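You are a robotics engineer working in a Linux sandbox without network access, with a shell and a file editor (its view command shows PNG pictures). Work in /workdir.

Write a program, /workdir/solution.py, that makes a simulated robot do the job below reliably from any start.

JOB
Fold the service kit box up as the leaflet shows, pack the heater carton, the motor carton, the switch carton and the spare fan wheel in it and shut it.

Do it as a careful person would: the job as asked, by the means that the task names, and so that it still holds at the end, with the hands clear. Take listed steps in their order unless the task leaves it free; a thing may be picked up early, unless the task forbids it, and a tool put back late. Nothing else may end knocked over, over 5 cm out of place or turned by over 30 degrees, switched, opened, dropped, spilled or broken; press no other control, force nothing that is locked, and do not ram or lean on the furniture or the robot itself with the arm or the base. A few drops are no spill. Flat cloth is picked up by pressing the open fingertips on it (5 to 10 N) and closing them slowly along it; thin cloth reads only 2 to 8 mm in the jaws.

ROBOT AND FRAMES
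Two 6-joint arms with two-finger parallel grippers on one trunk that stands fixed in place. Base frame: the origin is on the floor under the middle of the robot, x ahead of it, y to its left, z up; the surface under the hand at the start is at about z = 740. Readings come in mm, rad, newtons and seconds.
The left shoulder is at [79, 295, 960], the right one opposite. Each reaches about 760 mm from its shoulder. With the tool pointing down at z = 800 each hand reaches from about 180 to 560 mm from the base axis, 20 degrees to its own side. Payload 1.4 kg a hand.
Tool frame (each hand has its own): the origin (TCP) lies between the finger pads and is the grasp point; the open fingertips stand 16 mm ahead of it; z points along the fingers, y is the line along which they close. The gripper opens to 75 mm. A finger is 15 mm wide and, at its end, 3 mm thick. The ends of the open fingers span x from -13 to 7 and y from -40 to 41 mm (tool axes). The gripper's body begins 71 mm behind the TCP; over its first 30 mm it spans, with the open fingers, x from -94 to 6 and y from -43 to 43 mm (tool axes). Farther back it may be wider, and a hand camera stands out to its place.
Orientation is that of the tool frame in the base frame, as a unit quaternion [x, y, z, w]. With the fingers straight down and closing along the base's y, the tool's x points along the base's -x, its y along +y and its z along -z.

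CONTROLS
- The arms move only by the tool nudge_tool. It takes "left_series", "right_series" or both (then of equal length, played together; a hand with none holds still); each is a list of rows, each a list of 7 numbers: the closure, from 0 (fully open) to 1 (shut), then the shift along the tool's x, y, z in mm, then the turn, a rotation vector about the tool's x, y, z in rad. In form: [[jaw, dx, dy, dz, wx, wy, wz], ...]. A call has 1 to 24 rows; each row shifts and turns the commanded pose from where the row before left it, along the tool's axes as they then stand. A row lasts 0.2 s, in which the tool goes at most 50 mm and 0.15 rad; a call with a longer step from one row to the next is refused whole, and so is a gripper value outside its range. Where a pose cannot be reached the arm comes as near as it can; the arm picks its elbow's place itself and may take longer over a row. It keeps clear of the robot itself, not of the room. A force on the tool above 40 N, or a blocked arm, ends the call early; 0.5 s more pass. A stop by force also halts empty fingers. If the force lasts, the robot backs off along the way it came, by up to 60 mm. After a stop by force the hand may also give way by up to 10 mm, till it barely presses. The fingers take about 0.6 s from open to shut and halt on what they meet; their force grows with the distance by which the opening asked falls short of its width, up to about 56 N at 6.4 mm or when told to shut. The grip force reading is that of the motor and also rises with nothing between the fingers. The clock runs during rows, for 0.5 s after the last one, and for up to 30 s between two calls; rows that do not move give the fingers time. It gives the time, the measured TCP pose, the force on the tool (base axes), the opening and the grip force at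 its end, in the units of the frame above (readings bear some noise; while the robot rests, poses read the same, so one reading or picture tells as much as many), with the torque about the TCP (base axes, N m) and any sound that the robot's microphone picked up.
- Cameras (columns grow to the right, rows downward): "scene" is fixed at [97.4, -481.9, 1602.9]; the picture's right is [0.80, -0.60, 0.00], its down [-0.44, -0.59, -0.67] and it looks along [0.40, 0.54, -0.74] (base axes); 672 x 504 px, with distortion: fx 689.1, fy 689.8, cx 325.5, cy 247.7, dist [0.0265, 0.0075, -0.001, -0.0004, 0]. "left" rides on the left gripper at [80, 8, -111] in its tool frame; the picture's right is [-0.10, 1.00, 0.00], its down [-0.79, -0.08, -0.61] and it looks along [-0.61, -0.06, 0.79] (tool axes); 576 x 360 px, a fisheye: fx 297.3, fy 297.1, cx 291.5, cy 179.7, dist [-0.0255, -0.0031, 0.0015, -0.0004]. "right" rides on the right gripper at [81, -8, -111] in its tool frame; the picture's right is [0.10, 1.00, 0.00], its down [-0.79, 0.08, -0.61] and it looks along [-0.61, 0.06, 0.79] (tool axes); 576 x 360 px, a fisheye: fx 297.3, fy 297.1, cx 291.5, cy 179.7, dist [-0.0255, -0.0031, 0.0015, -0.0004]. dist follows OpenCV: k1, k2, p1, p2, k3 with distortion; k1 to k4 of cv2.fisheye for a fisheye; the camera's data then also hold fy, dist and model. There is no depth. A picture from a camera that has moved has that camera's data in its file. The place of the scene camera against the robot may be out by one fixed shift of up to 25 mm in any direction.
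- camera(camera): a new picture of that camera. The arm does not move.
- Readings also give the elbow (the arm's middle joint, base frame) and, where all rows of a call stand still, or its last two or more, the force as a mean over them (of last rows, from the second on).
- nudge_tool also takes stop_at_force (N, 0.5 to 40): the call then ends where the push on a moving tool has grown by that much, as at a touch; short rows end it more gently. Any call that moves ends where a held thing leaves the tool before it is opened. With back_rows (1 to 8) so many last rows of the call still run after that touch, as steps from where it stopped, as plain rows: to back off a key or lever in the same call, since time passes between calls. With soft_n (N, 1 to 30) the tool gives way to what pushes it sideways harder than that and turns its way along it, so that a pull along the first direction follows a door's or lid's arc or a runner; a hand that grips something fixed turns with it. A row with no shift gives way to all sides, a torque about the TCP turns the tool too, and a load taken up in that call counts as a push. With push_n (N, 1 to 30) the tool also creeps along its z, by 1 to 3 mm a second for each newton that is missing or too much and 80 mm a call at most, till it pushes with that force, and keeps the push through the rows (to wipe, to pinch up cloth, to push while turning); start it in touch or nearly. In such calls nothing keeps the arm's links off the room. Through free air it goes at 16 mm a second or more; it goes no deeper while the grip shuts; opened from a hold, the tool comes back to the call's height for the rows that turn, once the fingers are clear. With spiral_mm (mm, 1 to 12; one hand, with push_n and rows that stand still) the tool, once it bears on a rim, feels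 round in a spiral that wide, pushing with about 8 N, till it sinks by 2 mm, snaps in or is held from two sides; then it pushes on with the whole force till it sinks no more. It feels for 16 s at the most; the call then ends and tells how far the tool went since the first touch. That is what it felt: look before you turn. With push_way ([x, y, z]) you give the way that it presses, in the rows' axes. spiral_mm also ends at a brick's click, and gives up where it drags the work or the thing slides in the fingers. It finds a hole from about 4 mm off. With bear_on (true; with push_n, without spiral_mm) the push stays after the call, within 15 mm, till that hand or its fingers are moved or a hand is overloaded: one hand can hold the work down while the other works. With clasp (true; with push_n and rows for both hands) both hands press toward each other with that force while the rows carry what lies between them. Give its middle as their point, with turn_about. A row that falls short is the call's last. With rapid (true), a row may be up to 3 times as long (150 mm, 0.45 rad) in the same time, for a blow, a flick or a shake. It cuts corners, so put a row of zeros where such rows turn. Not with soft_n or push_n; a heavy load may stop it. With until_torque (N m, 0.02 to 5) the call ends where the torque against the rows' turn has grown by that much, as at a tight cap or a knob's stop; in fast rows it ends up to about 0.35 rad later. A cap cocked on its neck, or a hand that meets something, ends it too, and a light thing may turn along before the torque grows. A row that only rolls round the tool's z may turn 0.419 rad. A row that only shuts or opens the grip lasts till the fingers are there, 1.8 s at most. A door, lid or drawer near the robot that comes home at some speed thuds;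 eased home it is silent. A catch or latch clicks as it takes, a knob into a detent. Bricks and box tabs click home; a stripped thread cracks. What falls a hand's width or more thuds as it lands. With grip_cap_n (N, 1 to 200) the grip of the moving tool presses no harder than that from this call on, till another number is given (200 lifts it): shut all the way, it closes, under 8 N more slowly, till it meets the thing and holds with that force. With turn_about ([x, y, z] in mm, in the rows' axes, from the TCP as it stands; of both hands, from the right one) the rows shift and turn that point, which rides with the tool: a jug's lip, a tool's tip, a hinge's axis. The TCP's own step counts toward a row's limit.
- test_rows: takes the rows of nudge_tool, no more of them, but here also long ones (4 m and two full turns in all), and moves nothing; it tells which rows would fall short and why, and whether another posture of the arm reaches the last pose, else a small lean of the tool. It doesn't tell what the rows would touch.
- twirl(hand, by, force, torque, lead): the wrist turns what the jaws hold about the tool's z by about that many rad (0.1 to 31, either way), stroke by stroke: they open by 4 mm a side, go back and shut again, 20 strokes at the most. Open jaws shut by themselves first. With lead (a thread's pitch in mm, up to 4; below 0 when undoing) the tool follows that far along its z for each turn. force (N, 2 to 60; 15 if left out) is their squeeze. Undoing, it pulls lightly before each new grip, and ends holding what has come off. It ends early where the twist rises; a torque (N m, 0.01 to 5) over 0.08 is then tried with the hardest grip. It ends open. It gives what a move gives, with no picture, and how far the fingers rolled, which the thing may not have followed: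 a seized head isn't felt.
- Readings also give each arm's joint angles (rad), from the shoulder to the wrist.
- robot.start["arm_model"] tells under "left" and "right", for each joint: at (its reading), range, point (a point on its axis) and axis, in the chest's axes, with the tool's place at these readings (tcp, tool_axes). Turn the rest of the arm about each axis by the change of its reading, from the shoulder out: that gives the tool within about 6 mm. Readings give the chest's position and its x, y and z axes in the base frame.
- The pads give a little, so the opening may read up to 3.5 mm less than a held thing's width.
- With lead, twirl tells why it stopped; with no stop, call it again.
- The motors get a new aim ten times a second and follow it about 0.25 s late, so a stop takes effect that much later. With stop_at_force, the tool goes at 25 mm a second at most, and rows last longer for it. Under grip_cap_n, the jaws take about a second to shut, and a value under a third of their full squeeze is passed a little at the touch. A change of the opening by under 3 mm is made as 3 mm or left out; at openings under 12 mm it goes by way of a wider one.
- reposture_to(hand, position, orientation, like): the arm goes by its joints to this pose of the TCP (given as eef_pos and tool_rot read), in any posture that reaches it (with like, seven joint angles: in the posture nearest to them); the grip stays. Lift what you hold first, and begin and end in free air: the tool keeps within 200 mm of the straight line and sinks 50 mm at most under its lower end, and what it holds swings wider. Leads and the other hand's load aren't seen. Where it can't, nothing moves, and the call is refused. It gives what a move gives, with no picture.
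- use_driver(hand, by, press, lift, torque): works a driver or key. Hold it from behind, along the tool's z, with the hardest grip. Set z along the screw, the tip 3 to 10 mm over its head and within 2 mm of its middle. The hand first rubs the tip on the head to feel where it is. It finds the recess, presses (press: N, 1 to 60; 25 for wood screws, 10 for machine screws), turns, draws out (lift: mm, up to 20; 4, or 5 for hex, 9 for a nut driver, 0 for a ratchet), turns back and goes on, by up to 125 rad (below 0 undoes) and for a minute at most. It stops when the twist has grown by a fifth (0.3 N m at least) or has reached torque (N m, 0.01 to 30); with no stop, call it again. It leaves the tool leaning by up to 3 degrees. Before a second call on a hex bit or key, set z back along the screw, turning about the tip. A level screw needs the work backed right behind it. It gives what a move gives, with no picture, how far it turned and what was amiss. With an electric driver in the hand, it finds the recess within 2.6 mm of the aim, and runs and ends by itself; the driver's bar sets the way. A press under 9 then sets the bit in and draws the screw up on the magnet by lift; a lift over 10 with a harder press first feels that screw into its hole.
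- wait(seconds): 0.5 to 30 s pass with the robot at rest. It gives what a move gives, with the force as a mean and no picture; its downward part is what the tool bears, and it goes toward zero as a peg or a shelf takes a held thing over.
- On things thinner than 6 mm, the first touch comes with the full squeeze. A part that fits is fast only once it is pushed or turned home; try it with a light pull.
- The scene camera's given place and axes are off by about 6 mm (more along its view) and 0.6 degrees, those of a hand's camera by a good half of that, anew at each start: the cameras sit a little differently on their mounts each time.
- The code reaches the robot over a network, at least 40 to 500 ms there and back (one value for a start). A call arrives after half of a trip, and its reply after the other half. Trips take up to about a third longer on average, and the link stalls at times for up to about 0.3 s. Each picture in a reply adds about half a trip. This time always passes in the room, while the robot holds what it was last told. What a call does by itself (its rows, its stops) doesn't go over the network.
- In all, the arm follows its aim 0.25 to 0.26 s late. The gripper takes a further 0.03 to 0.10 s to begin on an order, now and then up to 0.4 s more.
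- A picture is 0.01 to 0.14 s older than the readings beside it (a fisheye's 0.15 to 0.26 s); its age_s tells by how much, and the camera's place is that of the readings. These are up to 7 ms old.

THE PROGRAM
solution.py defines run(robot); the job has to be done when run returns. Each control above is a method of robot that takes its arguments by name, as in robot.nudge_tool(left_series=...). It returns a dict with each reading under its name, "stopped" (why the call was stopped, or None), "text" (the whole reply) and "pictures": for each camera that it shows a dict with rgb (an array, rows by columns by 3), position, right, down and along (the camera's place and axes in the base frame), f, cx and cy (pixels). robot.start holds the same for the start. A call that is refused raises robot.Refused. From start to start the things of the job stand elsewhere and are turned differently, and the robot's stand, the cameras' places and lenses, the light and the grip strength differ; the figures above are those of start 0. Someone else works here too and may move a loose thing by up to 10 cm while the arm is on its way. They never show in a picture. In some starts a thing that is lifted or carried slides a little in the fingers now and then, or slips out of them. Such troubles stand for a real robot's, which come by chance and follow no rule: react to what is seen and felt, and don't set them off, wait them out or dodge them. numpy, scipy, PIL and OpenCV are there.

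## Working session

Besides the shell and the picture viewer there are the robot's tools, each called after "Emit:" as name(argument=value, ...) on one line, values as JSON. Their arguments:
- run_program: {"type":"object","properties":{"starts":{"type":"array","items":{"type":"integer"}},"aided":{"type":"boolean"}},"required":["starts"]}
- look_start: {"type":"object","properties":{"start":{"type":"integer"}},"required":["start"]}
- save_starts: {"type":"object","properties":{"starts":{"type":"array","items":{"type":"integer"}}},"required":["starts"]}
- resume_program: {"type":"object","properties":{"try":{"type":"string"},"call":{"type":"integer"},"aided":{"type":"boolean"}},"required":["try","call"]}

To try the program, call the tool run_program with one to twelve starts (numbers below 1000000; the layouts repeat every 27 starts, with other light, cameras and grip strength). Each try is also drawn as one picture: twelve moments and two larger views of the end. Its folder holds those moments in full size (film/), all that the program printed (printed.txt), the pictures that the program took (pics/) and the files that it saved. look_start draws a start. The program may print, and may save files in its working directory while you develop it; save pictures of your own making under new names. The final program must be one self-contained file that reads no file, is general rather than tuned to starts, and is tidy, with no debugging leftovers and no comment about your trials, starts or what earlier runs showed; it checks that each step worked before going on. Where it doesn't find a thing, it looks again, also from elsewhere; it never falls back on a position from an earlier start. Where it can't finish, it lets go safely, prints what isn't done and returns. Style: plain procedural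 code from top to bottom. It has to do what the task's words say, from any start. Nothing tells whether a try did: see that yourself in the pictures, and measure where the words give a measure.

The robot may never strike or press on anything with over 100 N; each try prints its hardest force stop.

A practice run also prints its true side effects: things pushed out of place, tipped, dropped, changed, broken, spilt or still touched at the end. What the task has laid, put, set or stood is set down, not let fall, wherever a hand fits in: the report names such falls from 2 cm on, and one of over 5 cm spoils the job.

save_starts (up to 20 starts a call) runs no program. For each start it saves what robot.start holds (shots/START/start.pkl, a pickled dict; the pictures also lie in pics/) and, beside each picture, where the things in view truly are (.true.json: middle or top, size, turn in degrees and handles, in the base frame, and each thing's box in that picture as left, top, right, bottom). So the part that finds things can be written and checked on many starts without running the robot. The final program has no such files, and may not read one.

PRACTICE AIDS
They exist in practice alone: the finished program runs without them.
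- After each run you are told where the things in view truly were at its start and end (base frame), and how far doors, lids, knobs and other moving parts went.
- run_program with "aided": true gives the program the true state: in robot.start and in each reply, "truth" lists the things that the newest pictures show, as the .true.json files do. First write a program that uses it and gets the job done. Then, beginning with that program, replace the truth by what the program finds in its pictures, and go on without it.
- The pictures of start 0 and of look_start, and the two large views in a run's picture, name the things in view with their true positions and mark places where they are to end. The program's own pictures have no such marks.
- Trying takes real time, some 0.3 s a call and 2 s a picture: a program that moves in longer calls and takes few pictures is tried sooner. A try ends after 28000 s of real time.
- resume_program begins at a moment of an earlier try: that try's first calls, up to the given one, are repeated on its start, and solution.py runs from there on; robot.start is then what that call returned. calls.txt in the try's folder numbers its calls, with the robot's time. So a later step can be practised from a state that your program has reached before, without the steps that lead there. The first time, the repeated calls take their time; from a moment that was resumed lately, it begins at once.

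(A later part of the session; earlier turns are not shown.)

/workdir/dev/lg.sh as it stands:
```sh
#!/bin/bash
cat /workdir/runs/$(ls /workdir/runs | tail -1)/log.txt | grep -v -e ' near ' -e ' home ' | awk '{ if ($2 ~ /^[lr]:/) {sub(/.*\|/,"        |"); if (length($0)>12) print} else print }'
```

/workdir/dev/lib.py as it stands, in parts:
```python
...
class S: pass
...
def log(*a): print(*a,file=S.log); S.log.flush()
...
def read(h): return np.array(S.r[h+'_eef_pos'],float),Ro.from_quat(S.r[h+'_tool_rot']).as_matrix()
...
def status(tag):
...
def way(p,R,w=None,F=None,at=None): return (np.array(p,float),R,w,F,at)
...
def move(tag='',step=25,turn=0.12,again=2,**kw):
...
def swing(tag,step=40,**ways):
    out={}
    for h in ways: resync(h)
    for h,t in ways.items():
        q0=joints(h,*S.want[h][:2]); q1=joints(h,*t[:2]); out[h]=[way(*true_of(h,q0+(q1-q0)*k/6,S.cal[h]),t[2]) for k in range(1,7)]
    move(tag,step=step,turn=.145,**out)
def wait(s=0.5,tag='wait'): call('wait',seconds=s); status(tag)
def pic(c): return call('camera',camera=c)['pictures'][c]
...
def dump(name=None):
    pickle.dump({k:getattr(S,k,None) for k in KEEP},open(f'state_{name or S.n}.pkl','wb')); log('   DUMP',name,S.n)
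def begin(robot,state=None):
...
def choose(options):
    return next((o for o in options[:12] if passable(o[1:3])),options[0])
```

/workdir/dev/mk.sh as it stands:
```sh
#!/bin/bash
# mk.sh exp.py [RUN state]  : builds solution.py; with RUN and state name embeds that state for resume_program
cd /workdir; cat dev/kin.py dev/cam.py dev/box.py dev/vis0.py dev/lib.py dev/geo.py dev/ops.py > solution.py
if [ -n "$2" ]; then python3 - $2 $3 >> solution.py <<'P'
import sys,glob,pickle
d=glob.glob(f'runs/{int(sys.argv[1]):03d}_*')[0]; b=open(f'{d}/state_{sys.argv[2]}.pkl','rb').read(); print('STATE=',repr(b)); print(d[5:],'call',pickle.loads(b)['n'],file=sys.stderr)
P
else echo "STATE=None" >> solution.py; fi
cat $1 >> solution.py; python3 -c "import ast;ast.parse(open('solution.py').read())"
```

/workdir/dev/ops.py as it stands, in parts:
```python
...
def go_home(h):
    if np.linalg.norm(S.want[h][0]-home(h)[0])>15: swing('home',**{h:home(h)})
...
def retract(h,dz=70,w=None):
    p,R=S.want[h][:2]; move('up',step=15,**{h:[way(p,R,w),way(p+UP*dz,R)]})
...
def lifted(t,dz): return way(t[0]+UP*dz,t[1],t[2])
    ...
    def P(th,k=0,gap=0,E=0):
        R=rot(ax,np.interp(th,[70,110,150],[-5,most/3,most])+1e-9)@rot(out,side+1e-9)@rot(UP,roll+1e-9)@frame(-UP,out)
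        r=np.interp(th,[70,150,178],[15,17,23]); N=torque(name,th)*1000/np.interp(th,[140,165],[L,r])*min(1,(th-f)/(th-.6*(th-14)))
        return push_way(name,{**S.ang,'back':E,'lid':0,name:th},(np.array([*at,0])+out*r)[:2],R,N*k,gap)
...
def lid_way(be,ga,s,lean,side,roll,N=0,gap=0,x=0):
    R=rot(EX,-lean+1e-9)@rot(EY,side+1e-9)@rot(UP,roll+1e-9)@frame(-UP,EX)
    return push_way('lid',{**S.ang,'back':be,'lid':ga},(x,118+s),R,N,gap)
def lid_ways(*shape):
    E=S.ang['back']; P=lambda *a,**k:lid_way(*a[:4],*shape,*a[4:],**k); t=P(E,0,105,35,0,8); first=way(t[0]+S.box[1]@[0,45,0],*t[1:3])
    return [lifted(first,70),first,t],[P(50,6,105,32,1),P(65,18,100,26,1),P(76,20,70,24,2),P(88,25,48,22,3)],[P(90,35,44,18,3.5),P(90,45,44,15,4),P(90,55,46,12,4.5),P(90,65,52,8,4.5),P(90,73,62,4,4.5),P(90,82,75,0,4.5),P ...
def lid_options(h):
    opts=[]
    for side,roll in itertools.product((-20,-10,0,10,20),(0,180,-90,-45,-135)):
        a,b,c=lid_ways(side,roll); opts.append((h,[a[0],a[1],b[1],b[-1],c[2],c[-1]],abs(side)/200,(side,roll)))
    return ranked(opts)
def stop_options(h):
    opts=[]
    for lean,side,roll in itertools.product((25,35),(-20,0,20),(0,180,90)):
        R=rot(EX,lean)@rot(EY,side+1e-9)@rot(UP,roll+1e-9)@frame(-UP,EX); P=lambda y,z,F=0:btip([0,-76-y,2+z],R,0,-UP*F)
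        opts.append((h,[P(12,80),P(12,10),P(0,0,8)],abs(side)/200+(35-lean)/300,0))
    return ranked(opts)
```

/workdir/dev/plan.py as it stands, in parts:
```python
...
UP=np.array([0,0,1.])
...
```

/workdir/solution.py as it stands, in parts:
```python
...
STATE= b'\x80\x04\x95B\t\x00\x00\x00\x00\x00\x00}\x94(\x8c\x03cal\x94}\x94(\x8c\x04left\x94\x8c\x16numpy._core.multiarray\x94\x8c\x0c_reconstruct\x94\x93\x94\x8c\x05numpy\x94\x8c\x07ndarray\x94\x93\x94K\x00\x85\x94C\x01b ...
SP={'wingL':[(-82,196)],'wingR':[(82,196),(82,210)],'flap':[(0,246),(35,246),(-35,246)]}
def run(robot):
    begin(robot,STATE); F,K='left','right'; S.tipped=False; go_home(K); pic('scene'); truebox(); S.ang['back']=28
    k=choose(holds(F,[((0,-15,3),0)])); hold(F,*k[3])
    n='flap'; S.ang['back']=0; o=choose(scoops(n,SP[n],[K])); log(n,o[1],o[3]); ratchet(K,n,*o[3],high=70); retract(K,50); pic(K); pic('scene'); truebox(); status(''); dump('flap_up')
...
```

Emit:
resume_program(try="052_start5", call=399, aided=true)

```text
start 5: the program ran to its end; ended at 959 s after 75 calls; force stops 0; side effects: none; picture: runs/058_start5/film.png
truly, at the start (base frame, mm): service kit box middle [423.0, 6.0, 741.0], turned 172.0 degrees; heater carton middle [442.0, 275.0, 753.0], turned 2.0 degrees; service kit box inside top [422.0, 4.0, 743.0], turned 172.0 degrees; motor carton middle [692.0, 149.0, 753.0], turned -20.0 degrees; switch carton middle [465.0, -357.0, 751.0], turned -180.0 degrees; spare fan wheel middle [513.0, -282.0, 748.0], turned -163.0 degrees; service kit box right side middle [312.0, 20.0, 741.0], turned to 0.0 degrees (shut 90.0, open 0.0); service kit box right front ear middle [325.0, 114.0, 741.0], turned to -0.0 degrees (shut 90.0, open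 0.0); service kit box right lid wing middle [299.0, -165.0, 741.0], turned to 0.0 degrees (shut 90.0, open 0.0); service kit box right back ear middle [300.0, -72.0, 741.0], turned to 0.0 degrees (shut 90.0, open 0.0); service kit box lid middle [399.0, -175.0, 741.0], turned to -0.0 degrees (shut 90.0, open 0.0); service kit box back wall middle [410.0, -87.0, 741.0], turned to -0.0 degrees (shut 90.0, open 0.0); service kit box front wall middle [435.0, 99.0, 741.0], turned to -0.0 degrees (shut 90.0, open 0.0); service kit box wall top middle [439.0, 126.0, 741.0], turned to -0.0 degrees (shut 90.0, open 0.0); service kit box lid flap middle [388.0, -258.0, 741.0], turned to 0.0 degrees (shut 90.0, open 0.0); service kit box inner wall middle [442.0, 153.0, 741.0], turned to -0.0 degrees (shut 90.0, open 0.0)
truly, at the end (base frame, mm): service kit box middle [378.0, 44.0, 741.0], turned -171.0 degrees; heater carton middle [446.0, 262.0, 753.0], turned 4.0 degrees; service kit box inside top [379.0, 42.0, 743.0], turned -171.0 degrees; motor carton middle [692.0, 149.0, 753.0], turned -20.0 degrees; switch carton middle [465.0, -357.0, 751.0], turned -180.0 degrees; spare fan wheel middle [513.0, -282.0, 748.0], turned -163.0 degrees; service kit box lid flap middle [417.0, -192.0, 779.0], turned to 99.6 degrees (shut 90.0, open 0.0); service kit box right lid wing middle [330.0, -149.0, 771.0], turned to 99.6 degrees (shut 90.0, open 0.0); service kit box wall top middle [368.0, 109.0, 792.0], turned to 73.9 degrees (shut 90.0, open 0.0); service kit box front wall middle [367.0, 112.0, 766.0], turned to 89.7 degrees (shut 90.0, open 0.0); service kit box inner wall middle [368.0, 105.0, 768.0], turned to 104.9 degrees (shut 90.0, open 0.0); service kit box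 lid middle [408.0, -135.0, 752.0], turned to 2.7 degrees (shut 90.0, open 0.0); service kit box left lid wing middle [491.0, -122.0, 771.0], turned to 82.0 degrees (shut 90.0, open 0.0); service kit box right back ear middle [330.0, -36.0, 767.0], turned to 79.4 degrees (shut 90.0, open 0.0); service kit box right side middle [292.0, 30.0, 766.0], turned to 88.6 degrees (shut 90.0, open 0.0); service kit box back wall middle [393.0, -48.0, 743.0], turned to 4.0 degrees (shut 90.0, open 0.0)
truly, parts that move: service kit box right side turns from 90 (shut) to 0 (open) degrees: 0 at the start, 0 to 88.6 on the way, 88.6 at the end; service kit box right front ear turns from 90 (shut) to 0 (open) degrees: -0 at the start, -0 to 89.6 on the way, 89.6 at the end; service kit box right lid wing turns from 90 (shut) to 0 (open) degrees: 0 at the start, 0 to 172 on the way, 99.6 at the end; service kit box right back ear turns from 90 (shut) to 0 (open) degrees: 0 at the start, 0 to 82.2 on the way, 79.4 at the end; service kit box lid turns from 90 (shut) to 0 (open) degrees: -0 at the start, -0 to 6.5 on the way, 2.7 at the end; service kit box back wall turns from 90 (shut) to 0 (open) degrees: -0 at the start, -0 to 29 on the way, 4 at the end; service kit box front wall turns from 90 (shut) to 0 (open) degrees: -0 at the start, -0 to 89.7 on the way, 89.7 at the end; service kit box wall top turns from 90 (shut) to 0 (open) degrees: -0 at the start, -0 to 73.9 on the way, 73.9 at the end
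```

```bash
cd /workdir; dev/lg.sh | grep -v -e ' over ' -e ' up ' -e ' hold ' -e '| err' -e resync | cut -c1-150
```

```text
flap right ((35, 246), 0, 1, 48)
#409 down r:[34,262,18] e[-1,-2,3] F[0,0,1] o57 g0 |  l=2 rbe=80
  stroke 0 48
#410 down r:[35,267,-1] e[0,1,-2] F[2,0,19] o57 g0 |  
#411 close r:[34,267,0] e[0,1,-2] F[0,1,18] o39 g14 |  lf=1
#412 tilt r:[33,261,18] e[-2,2,1] F[2,0,17] o36 g11 |  lf=49
        |  lbe=78
#414 ease r:[35,267,16] e[-1,0,-1] F[-1,0,0] o57 g0 |  lf=22 l=2
  stroke 22 48
#416 down r:[34,266,-1] e[-1,1,-2] F[0,-1,19] o54 g0 |  
#417 close r:[34,265,0] e[-1,1,-2] F[-3,0,17] o40 g10 | 378 43 741 y-171 t0 
#418 tilt r:[32,258,17] e[-3,-1,-1] F[2,-2,16] o33 g10 |  lf=75
#420 ease r:[34,266,16] e[-1,0,-1] F[-5,-1,-2] o57 g0 |  lf=38 l=2
  stroke 38 48
#422 down r:[34,262,0] e[-1,-1,-2] F[-3,0,17] o49 g4 |  
#423 close r:[34,256,-1] e[-1,-5,-3] F[2,-2,15] o29 g4 |  lf=50
#424 tilt r:[32,248,7] e[-3,-7,-5] F[-5,-1,15] o10 g19 |  lf=117
#426 ease r:[35,266,16] e[0,0,-1] F[4,-1,1] o55 g0 |  lf=64 l=2
   DUMP flap_up 431
     no: right hand would fall short: row 6 (row 6: the arm would meet the other arm; short by 63.0 mm and 0.105 rad; no clear posture reaches the las
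     no: right hand would fall short: row 5, 6 (row 5: the arm would meet the other arm; short by 9.0 mm and 0.035 rad; no clear posture reaches the l
     no: right hand would fall short: row 6 (row 6: the arm would meet the other arm; short by 47.0 mm and 0.07 rad; no clear posture reaches the last
     no: right hand would fall short: row 6 (row 6: the arm would meet the other arm; short by 30.0 mm and 0.052 rad; no clear posture reaches the las
     no: right hand would fall short: row 6 (row 6: the arm would meet the other arm; short by 45.0 mm and 0.087 rad; no clear posture reaches the las
     no: right hand would fall short: row 6 (row 6: the arm would meet the other arm; short by 12.0 mm and 0.017 rad; no clear posture reaches the las
     no: right hand would fall short: row 6 (row 6: the arm would meet the other arm; short by 20.0 mm and 0.017 rad; no clear posture reaches the las
     no: right hand would fall short: row 6 (row 6: the arm would meet the other arm; short by 50.0 mm and 0.122 rad; no clear posture reaches the las
     no: right hand would fall short: row 6 (row 6: the arm would meet the other arm; short by 28.0 mm and 0.035 rad; no clear posture reaches the las
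iron flap 0.19666666666666666 ((35, 246), 10, 0, 178, 24) 3.6
#443 down l:[3,-16,1] e[3,0,-2] F[0,-1,17] o0 g46 r:[33,297,-2] e[-2,1,4] F[1,0,4] o0 g37 |  lf=74
#445 iron r:[31,261,17] e[-4,-9,-1] F[0,2,0] o0 g37 |  lf=118 l=6 bwl=3
#447 iron r:[32,234,19] e[-3,-16,-4] F[2,4,4] o0 g37 | 378 44 741 y-171 t0 lf=136
#449 iron r:[31,218,8] e[-3,-16,-9] F[4,6,10] o0 g38 |  lf=172
#451 iron r:[32,218,7] e[-3,-4,1] F[1,1,21] o0 g37 |  
#453 back r:[35,276,107] e[0,2,-2] F[1,-1,-1] o0 g38 |  lf=100 bwl=4
   DUMP flap 455
iron wingR 0.08568598014916212 ((82, 196), 0, 30, 178, 24) 4.1
#458 down l:[3,-16,1] e[3,-1,-2] F[0,0,18] o0 g46 r:[124,198,9] e[5,3,2] F[2,1,3] o0 g37 |  rlw=79 l=2
#460 iron r:[93,195,22] e[-6,-1,1] F[5,1,1] o0 g38 |  rlw=117 l=3
#462 iron r:[68,195,21] e[-14,-1,-1] F[5,1,3] o0 g37 |  rlw=138
#464 iron r:[56,194,9] e[-12,-2,-6] F[6,0,9] o0 g37 |  rlw=172
#466 iron r:[57,194,9] e[-2,-2,3] F[1,0,15] o0 g37 |  
#468 back r:[118,194,97] e[0,2,-1] F[2,1,-1] o0 g37 |  rlw=100
        |  bwl=4
   DUMP wingR 470
   DUMP open 474
```

```bash
cd /workdir
python3 - <<'E'
s=open('dev/ops.py').read()
a=s.index('def lid_ways'); b=s.index('def lid_options')
s=s[:a]+'''def lid_ways(*shape):
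    E,ga=S.ang['back'],S.ang['lid']; P=lambda *a,**k:lid_way(*a[:4],*shape,*a[4:],**k); t=P(E,ga,121,52,0,0); t=way(t[0]+UP*max(0,TABLE+6-(t[0]+16*t[1][:,2])[2]),*t[1:3]); first=way(t[0]+S.box[1]@[0,22,2],*t[1:3])
    return [lifted(first,70),first,t],[P(E+8,ga,114,52,1),P(28,5,108,48,1),P(48,10,102,38,1),P(65,18,98,28,1),P(76,20,70,24,2),P(88,25,48,22,3)],[P(90,35,44,18,3.5),P(90,45,44,15,4),P(90,55,46,12,4.5),P(90,65,52,8,4.5),P(90,73,62,4,4.5),P(90,82,75,0,4.5),P(90,90,90,0,8)]
'''+s[b:]
s=s.replace("(0,180,-90,-45,-135)):\n        a,b,c=lid_ways","(0,180)):\n        a,b,c=lid_ways")
open('dev/ops.py','w').write(s)
E
cat > dev/e1.py <<'E'
def run(robot):
    begin(robot,STATE); F,K='left','right'
    k=choose(stop_options(F)); swing('over',**{F:k[2][0]}); move('down',step=12,**{F:k[2][1]}); move('stop',step=5,**{F:k[2][2]})
    o=choose(lid_options(K)); log(o[0],o[3]); a,b,c=lid_ways(*o[3]); S.show=(K,)
    swing('over',**{K:a[0]}); move('down',step=8,**{K:a[1]}); move('under',step=5,**{K:a[2]}); pic(K); status('')
    for t in (b[:2],b[2:4],b[4:]): move('raise',step=10,**{K:t}); pic(K); status('')
    dump('up')
    for t in c: move('shut',step=6,**{K:[t,t]}); pic('scene'); status('')
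    move('press',step=6,**{K:[lid_way(90,90,105,0,*o[3],15)]*4}); pic('scene'); status(''); dump('shut')
    retract(K,90); wait(2); go_home(K); retract(F,90); go_home(F); pic('scene'); status('')
E
dev/mk.sh dev/e1.py 58 open
```

```text
058_start5 call 474
```

Emit:
resume_program(try="058_start5", call=474, aided=true)

```text
start 5: the program ran to its end; ended at 1007 s after 37 calls; force stops 0; side effects: none; picture: runs/059_start5/film.png
truly, at the start (base frame, mm): service kit box middle [423.0, 6.0, 741.0], turned 172.0 degrees; heater carton middle [442.0, 275.0, 753.0], turned 2.0 degrees; service kit box inside top [422.0, 4.0, 743.0], turned 172.0 degrees; motor carton middle [692.0, 149.0, 753.0], turned -20.0 degrees; switch carton middle [465.0, -357.0, 751.0], turned -180.0 degrees; spare fan wheel middle [513.0, -282.0, 748.0], turned -163.0 degrees; service kit box right side middle [312.0, 20.0, 741.0], turned to 0.0 degrees (shut 90.0, open 0.0); service kit box right front ear middle [325.0, 114.0, 741.0], turned to -0.0 degrees (shut 90.0, open 0.0); service kit box right lid wing middle [299.0, -165.0, 741.0], turned to 0.0 degrees (shut 90.0, open 0.0); service kit box right back ear middle [300.0, -72.0, 741.0], turned to 0.0 degrees (shut 90.0, open 0.0); service kit box lid middle [399.0, -175.0, 741.0], turned to -0.0 degrees (shut 90.0, open 0.0); service kit box back wall middle [410.0, -87.0, 741.0], turned to -0.0 degrees (shut 90.0, open 0.0); service kit box front wall middle [435.0, 99.0, 741.0], turned to -0.0 degrees (shut 90.0, open 0.0); service kit box wall top middle [439.0, 126.0, 741.0], turned to -0.0 degrees (shut 90.0, open 0.0); service kit box lid flap middle [388.0, -258.0, 741.0], turned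 to 0.0 degrees (shut 90.0, open 0.0); service kit box inner wall middle [442.0, 153.0, 741.0], turned to -0.0 degrees (shut 90.0, open 0.0)
truly, at the end (base frame, mm): service kit box middle [393.0, 56.0, 741.0], turned -169.0 degrees; heater carton middle [446.0, 262.0, 753.0], turned 4.0 degrees; service kit box inside top [393.0, 54.0, 743.0], turned -169.0 degrees; motor carton middle [692.0, 149.0, 753.0], turned -20.0 degrees; switch carton middle [465.0, -357.0, 751.0], turned -180.0 degrees; spare fan wheel middle [513.0, -282.0, 748.0], turned -163.0 degrees; service kit box wall top middle [381.0, 121.0, 792.0], turned to 73.7 degrees (shut 90.0, open 0.0); service kit box front wall middle [380.0, 124.0, 766.0], turned to 89.7 degrees (shut 90.0, open 0.0); service kit box right lid wing middle [338.0, -72.0, 845.0], turned to 99.4 degrees (shut 90.0, open 0.0); service kit box inner wall middle [381.0, 117.0, 768.0], turned to 105.1 degrees (shut 90.0, open 0.0); service kit box lid flap middle [419.0, -80.0, 898.0], turned to 99.3 degrees (shut 90.0, open 0.0); service kit box lid middle [418.0, -72.0, 834.0], turned to 20.1 degrees (shut 90.0, open 0.0); service kit box right side middle [308.0, 40.0, 766.0], turned to 88.4 degrees (shut 90.0, open 0.0); service kit box left side middle [479.0, 73.0, 766.0], turned to 88.4 degrees (shut 90.0, open 0.0); service kit box right back ear middle [347.0, -22.0, 767.0], turned to 85.0 degrees (shut 90.0, open 0.0); service kit box left lid wing middle [498.0, -41.0, 845.0], turned to 81.9 degrees (shut 90.0, open 0.0)
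truly, parts that move: service kit box right side turns from 90 (shut) to 0 (open) degrees: 0 at the start, 0 to 88.6 on the way, 88.4 at the end; service kit box right front ear turns from 90 (shut) to 0 (open) degrees: -0 at the start, -0 to 89.9 on the way, 89.9 at the end; service kit box right lid wing turns from 90 (shut) to 0 (open) degrees: 0 at the start, 0 to 172 on the way, 99.4 at the end; service kit box right back ear turns from 90 (shut) to 0 (open) degrees: 0 at the start, 0 to 90.2 on the way, 85 at the end; service kit box lid turns from 90 (shut) to 0 (open) degrees: -0 at the start, -0 to 42.5 on the way, 20.1 at the end; service kit box back wall turns from 90 (shut) to 0 (open) degrees: -0 at the start, -0 to 90.6 on the way, 44.9 at the end; service kit box front wall turns from 90 (shut) to 0 (open) degrees: -0 at the start, -0 to 89.7 on the way, 89.7 at the end; service kit box wall top turns from 90 (shut) to 0 (open) degrees: -0 at the start, -0 to 73.9 on the way, 73.7 at the end
```

```bash
cd /workdir; dev/lg.sh | grep -v -e ' over ' -e ' hold ' -e '| err' -e resync | cut -c1-150
```

```text
#477 down l:[-2,-88,14] e[-2,0,2] F[1,0,1] o0 g46 r:[136,360,171] e[-1,2,-3] F[0,0,-1] o75 g0 |  
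#478 stop l:[5,-92,-3] e[4,-15,-5] F[1,-7,10] o0 g46 r:[136,360,171] e[-1,2,-3] F[-1,0,-2] o75 g0 |  
0.2059648164105909 (10, 0)
#481 down r:[0,262,11] e[0,1,1] F[0,-1,2] o0 g46 |  
#482 under r:[-1,240,5] e[-1,1,-3] F[-3,1,-2] o0 g46 |  
#484 raise r:[-2,208,76] e[-2,-1,2] F[-2,1,-1] o0 g46 | 376 58 745 y-170 t3 l=6 bwl=19
#486 raise r:[0,105,145] e[0,-1,2] F[1,2,0] o0 g46 | 375 64 775 y-171 t29 l=12 bwl=24 rs=88 ls=88
#488 raise r:[1,52,102] e[1,-3,5] F[2,3,1] o0 g46 | 374 67 755 y-171 t11 l=22 bwl=67 rbe=88 lbe=88
   DUMP up 489
#490 shut r:[1,43,92] e[1,-3,3] F[2,2,1] o0 g46 | 374 66 750 y-171 t7 bwl=79 rbe=89 lbe=89
#492 shut r:[2,38,84] e[2,-3,0] F[2,3,1] o0 g46 | 374 66 746 y-172 t4 bwl=87 rbe=89 lbe=89
#494 shut r:[3,37,77] e[3,4,-3] F[3,3,2] o0 g46 | 373 65 742 y-172 t0 bwl=90 rbe=90 lbe=90
#496 shut r:[4,34,74] e[4,11,-1] F[2,4,3] o0 g46 | 373 65 741 y-172 t0 l=30
#498 shut r:[4,30,72] e[3,19,1] F[1,4,4] o0 g46 |  l=40
#500 shut r:[4,29,72] e[4,32,8] F[2,7,6] o0 g46 |  l=42
#502 shut r:[5,31,69] e[4,49,16] F[0,8,12] o0 g46 |  
#504 press r:[9,42,56] e[8,74,2] F[-2,9,16] o0 g46 | 373 66 741 y-173 t0 l=40
   DUMP shut 505
#506 up r:[-3,-26,150] e[-3,10,7] F[3,3,0] o0 g46 | 377 63 785 y-170 t39 l=28 bwl=86 rbe=89 lbe=89
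#507 wait r:[-3,-26,150] e[-3,10,7] F[0,2,1] o0 g46 |  
#509 up r:[135,359,174] e[-2,1,0] F[-2,0,0] o75 g0 | 393 56 741 y-169 t0 bwl=45
```

```bash
cd /workdir && wc -l dev/*.py dev/*.sh && ls runs | tail -5
```

```text
   19 dev/box.py
   36 dev/cam.py
    7 dev/crop.py
   10 dev/e1.py
    9 dev/e2.py
   20 dev/e_scoop1.py
   61 dev/geo.py
   38 dev/kin.py
  163 dev/lib.py
   83 dev/mot.py
    9 dev/off.py
  270 dev/ops.py
   33 dev/p2.py
    8 dev/p3.py
   28 dev/p4.py
   38 dev/p5.py
    5 dev/p6.py
   57 dev/plan.py
   18 dev/sheet.py
   49 dev/t1.py
   17 dev/t2.py
   51 dev/t3.py
   19 dev/t4.py
   11 dev/t5.py
   12 dev/t6.py
   69 dev/vis0.py
    2 dev/lg.sh
    9 dev/mk.sh
 1151 total
055_start5
056_start5
057_start5
058_start5
059_start5
```

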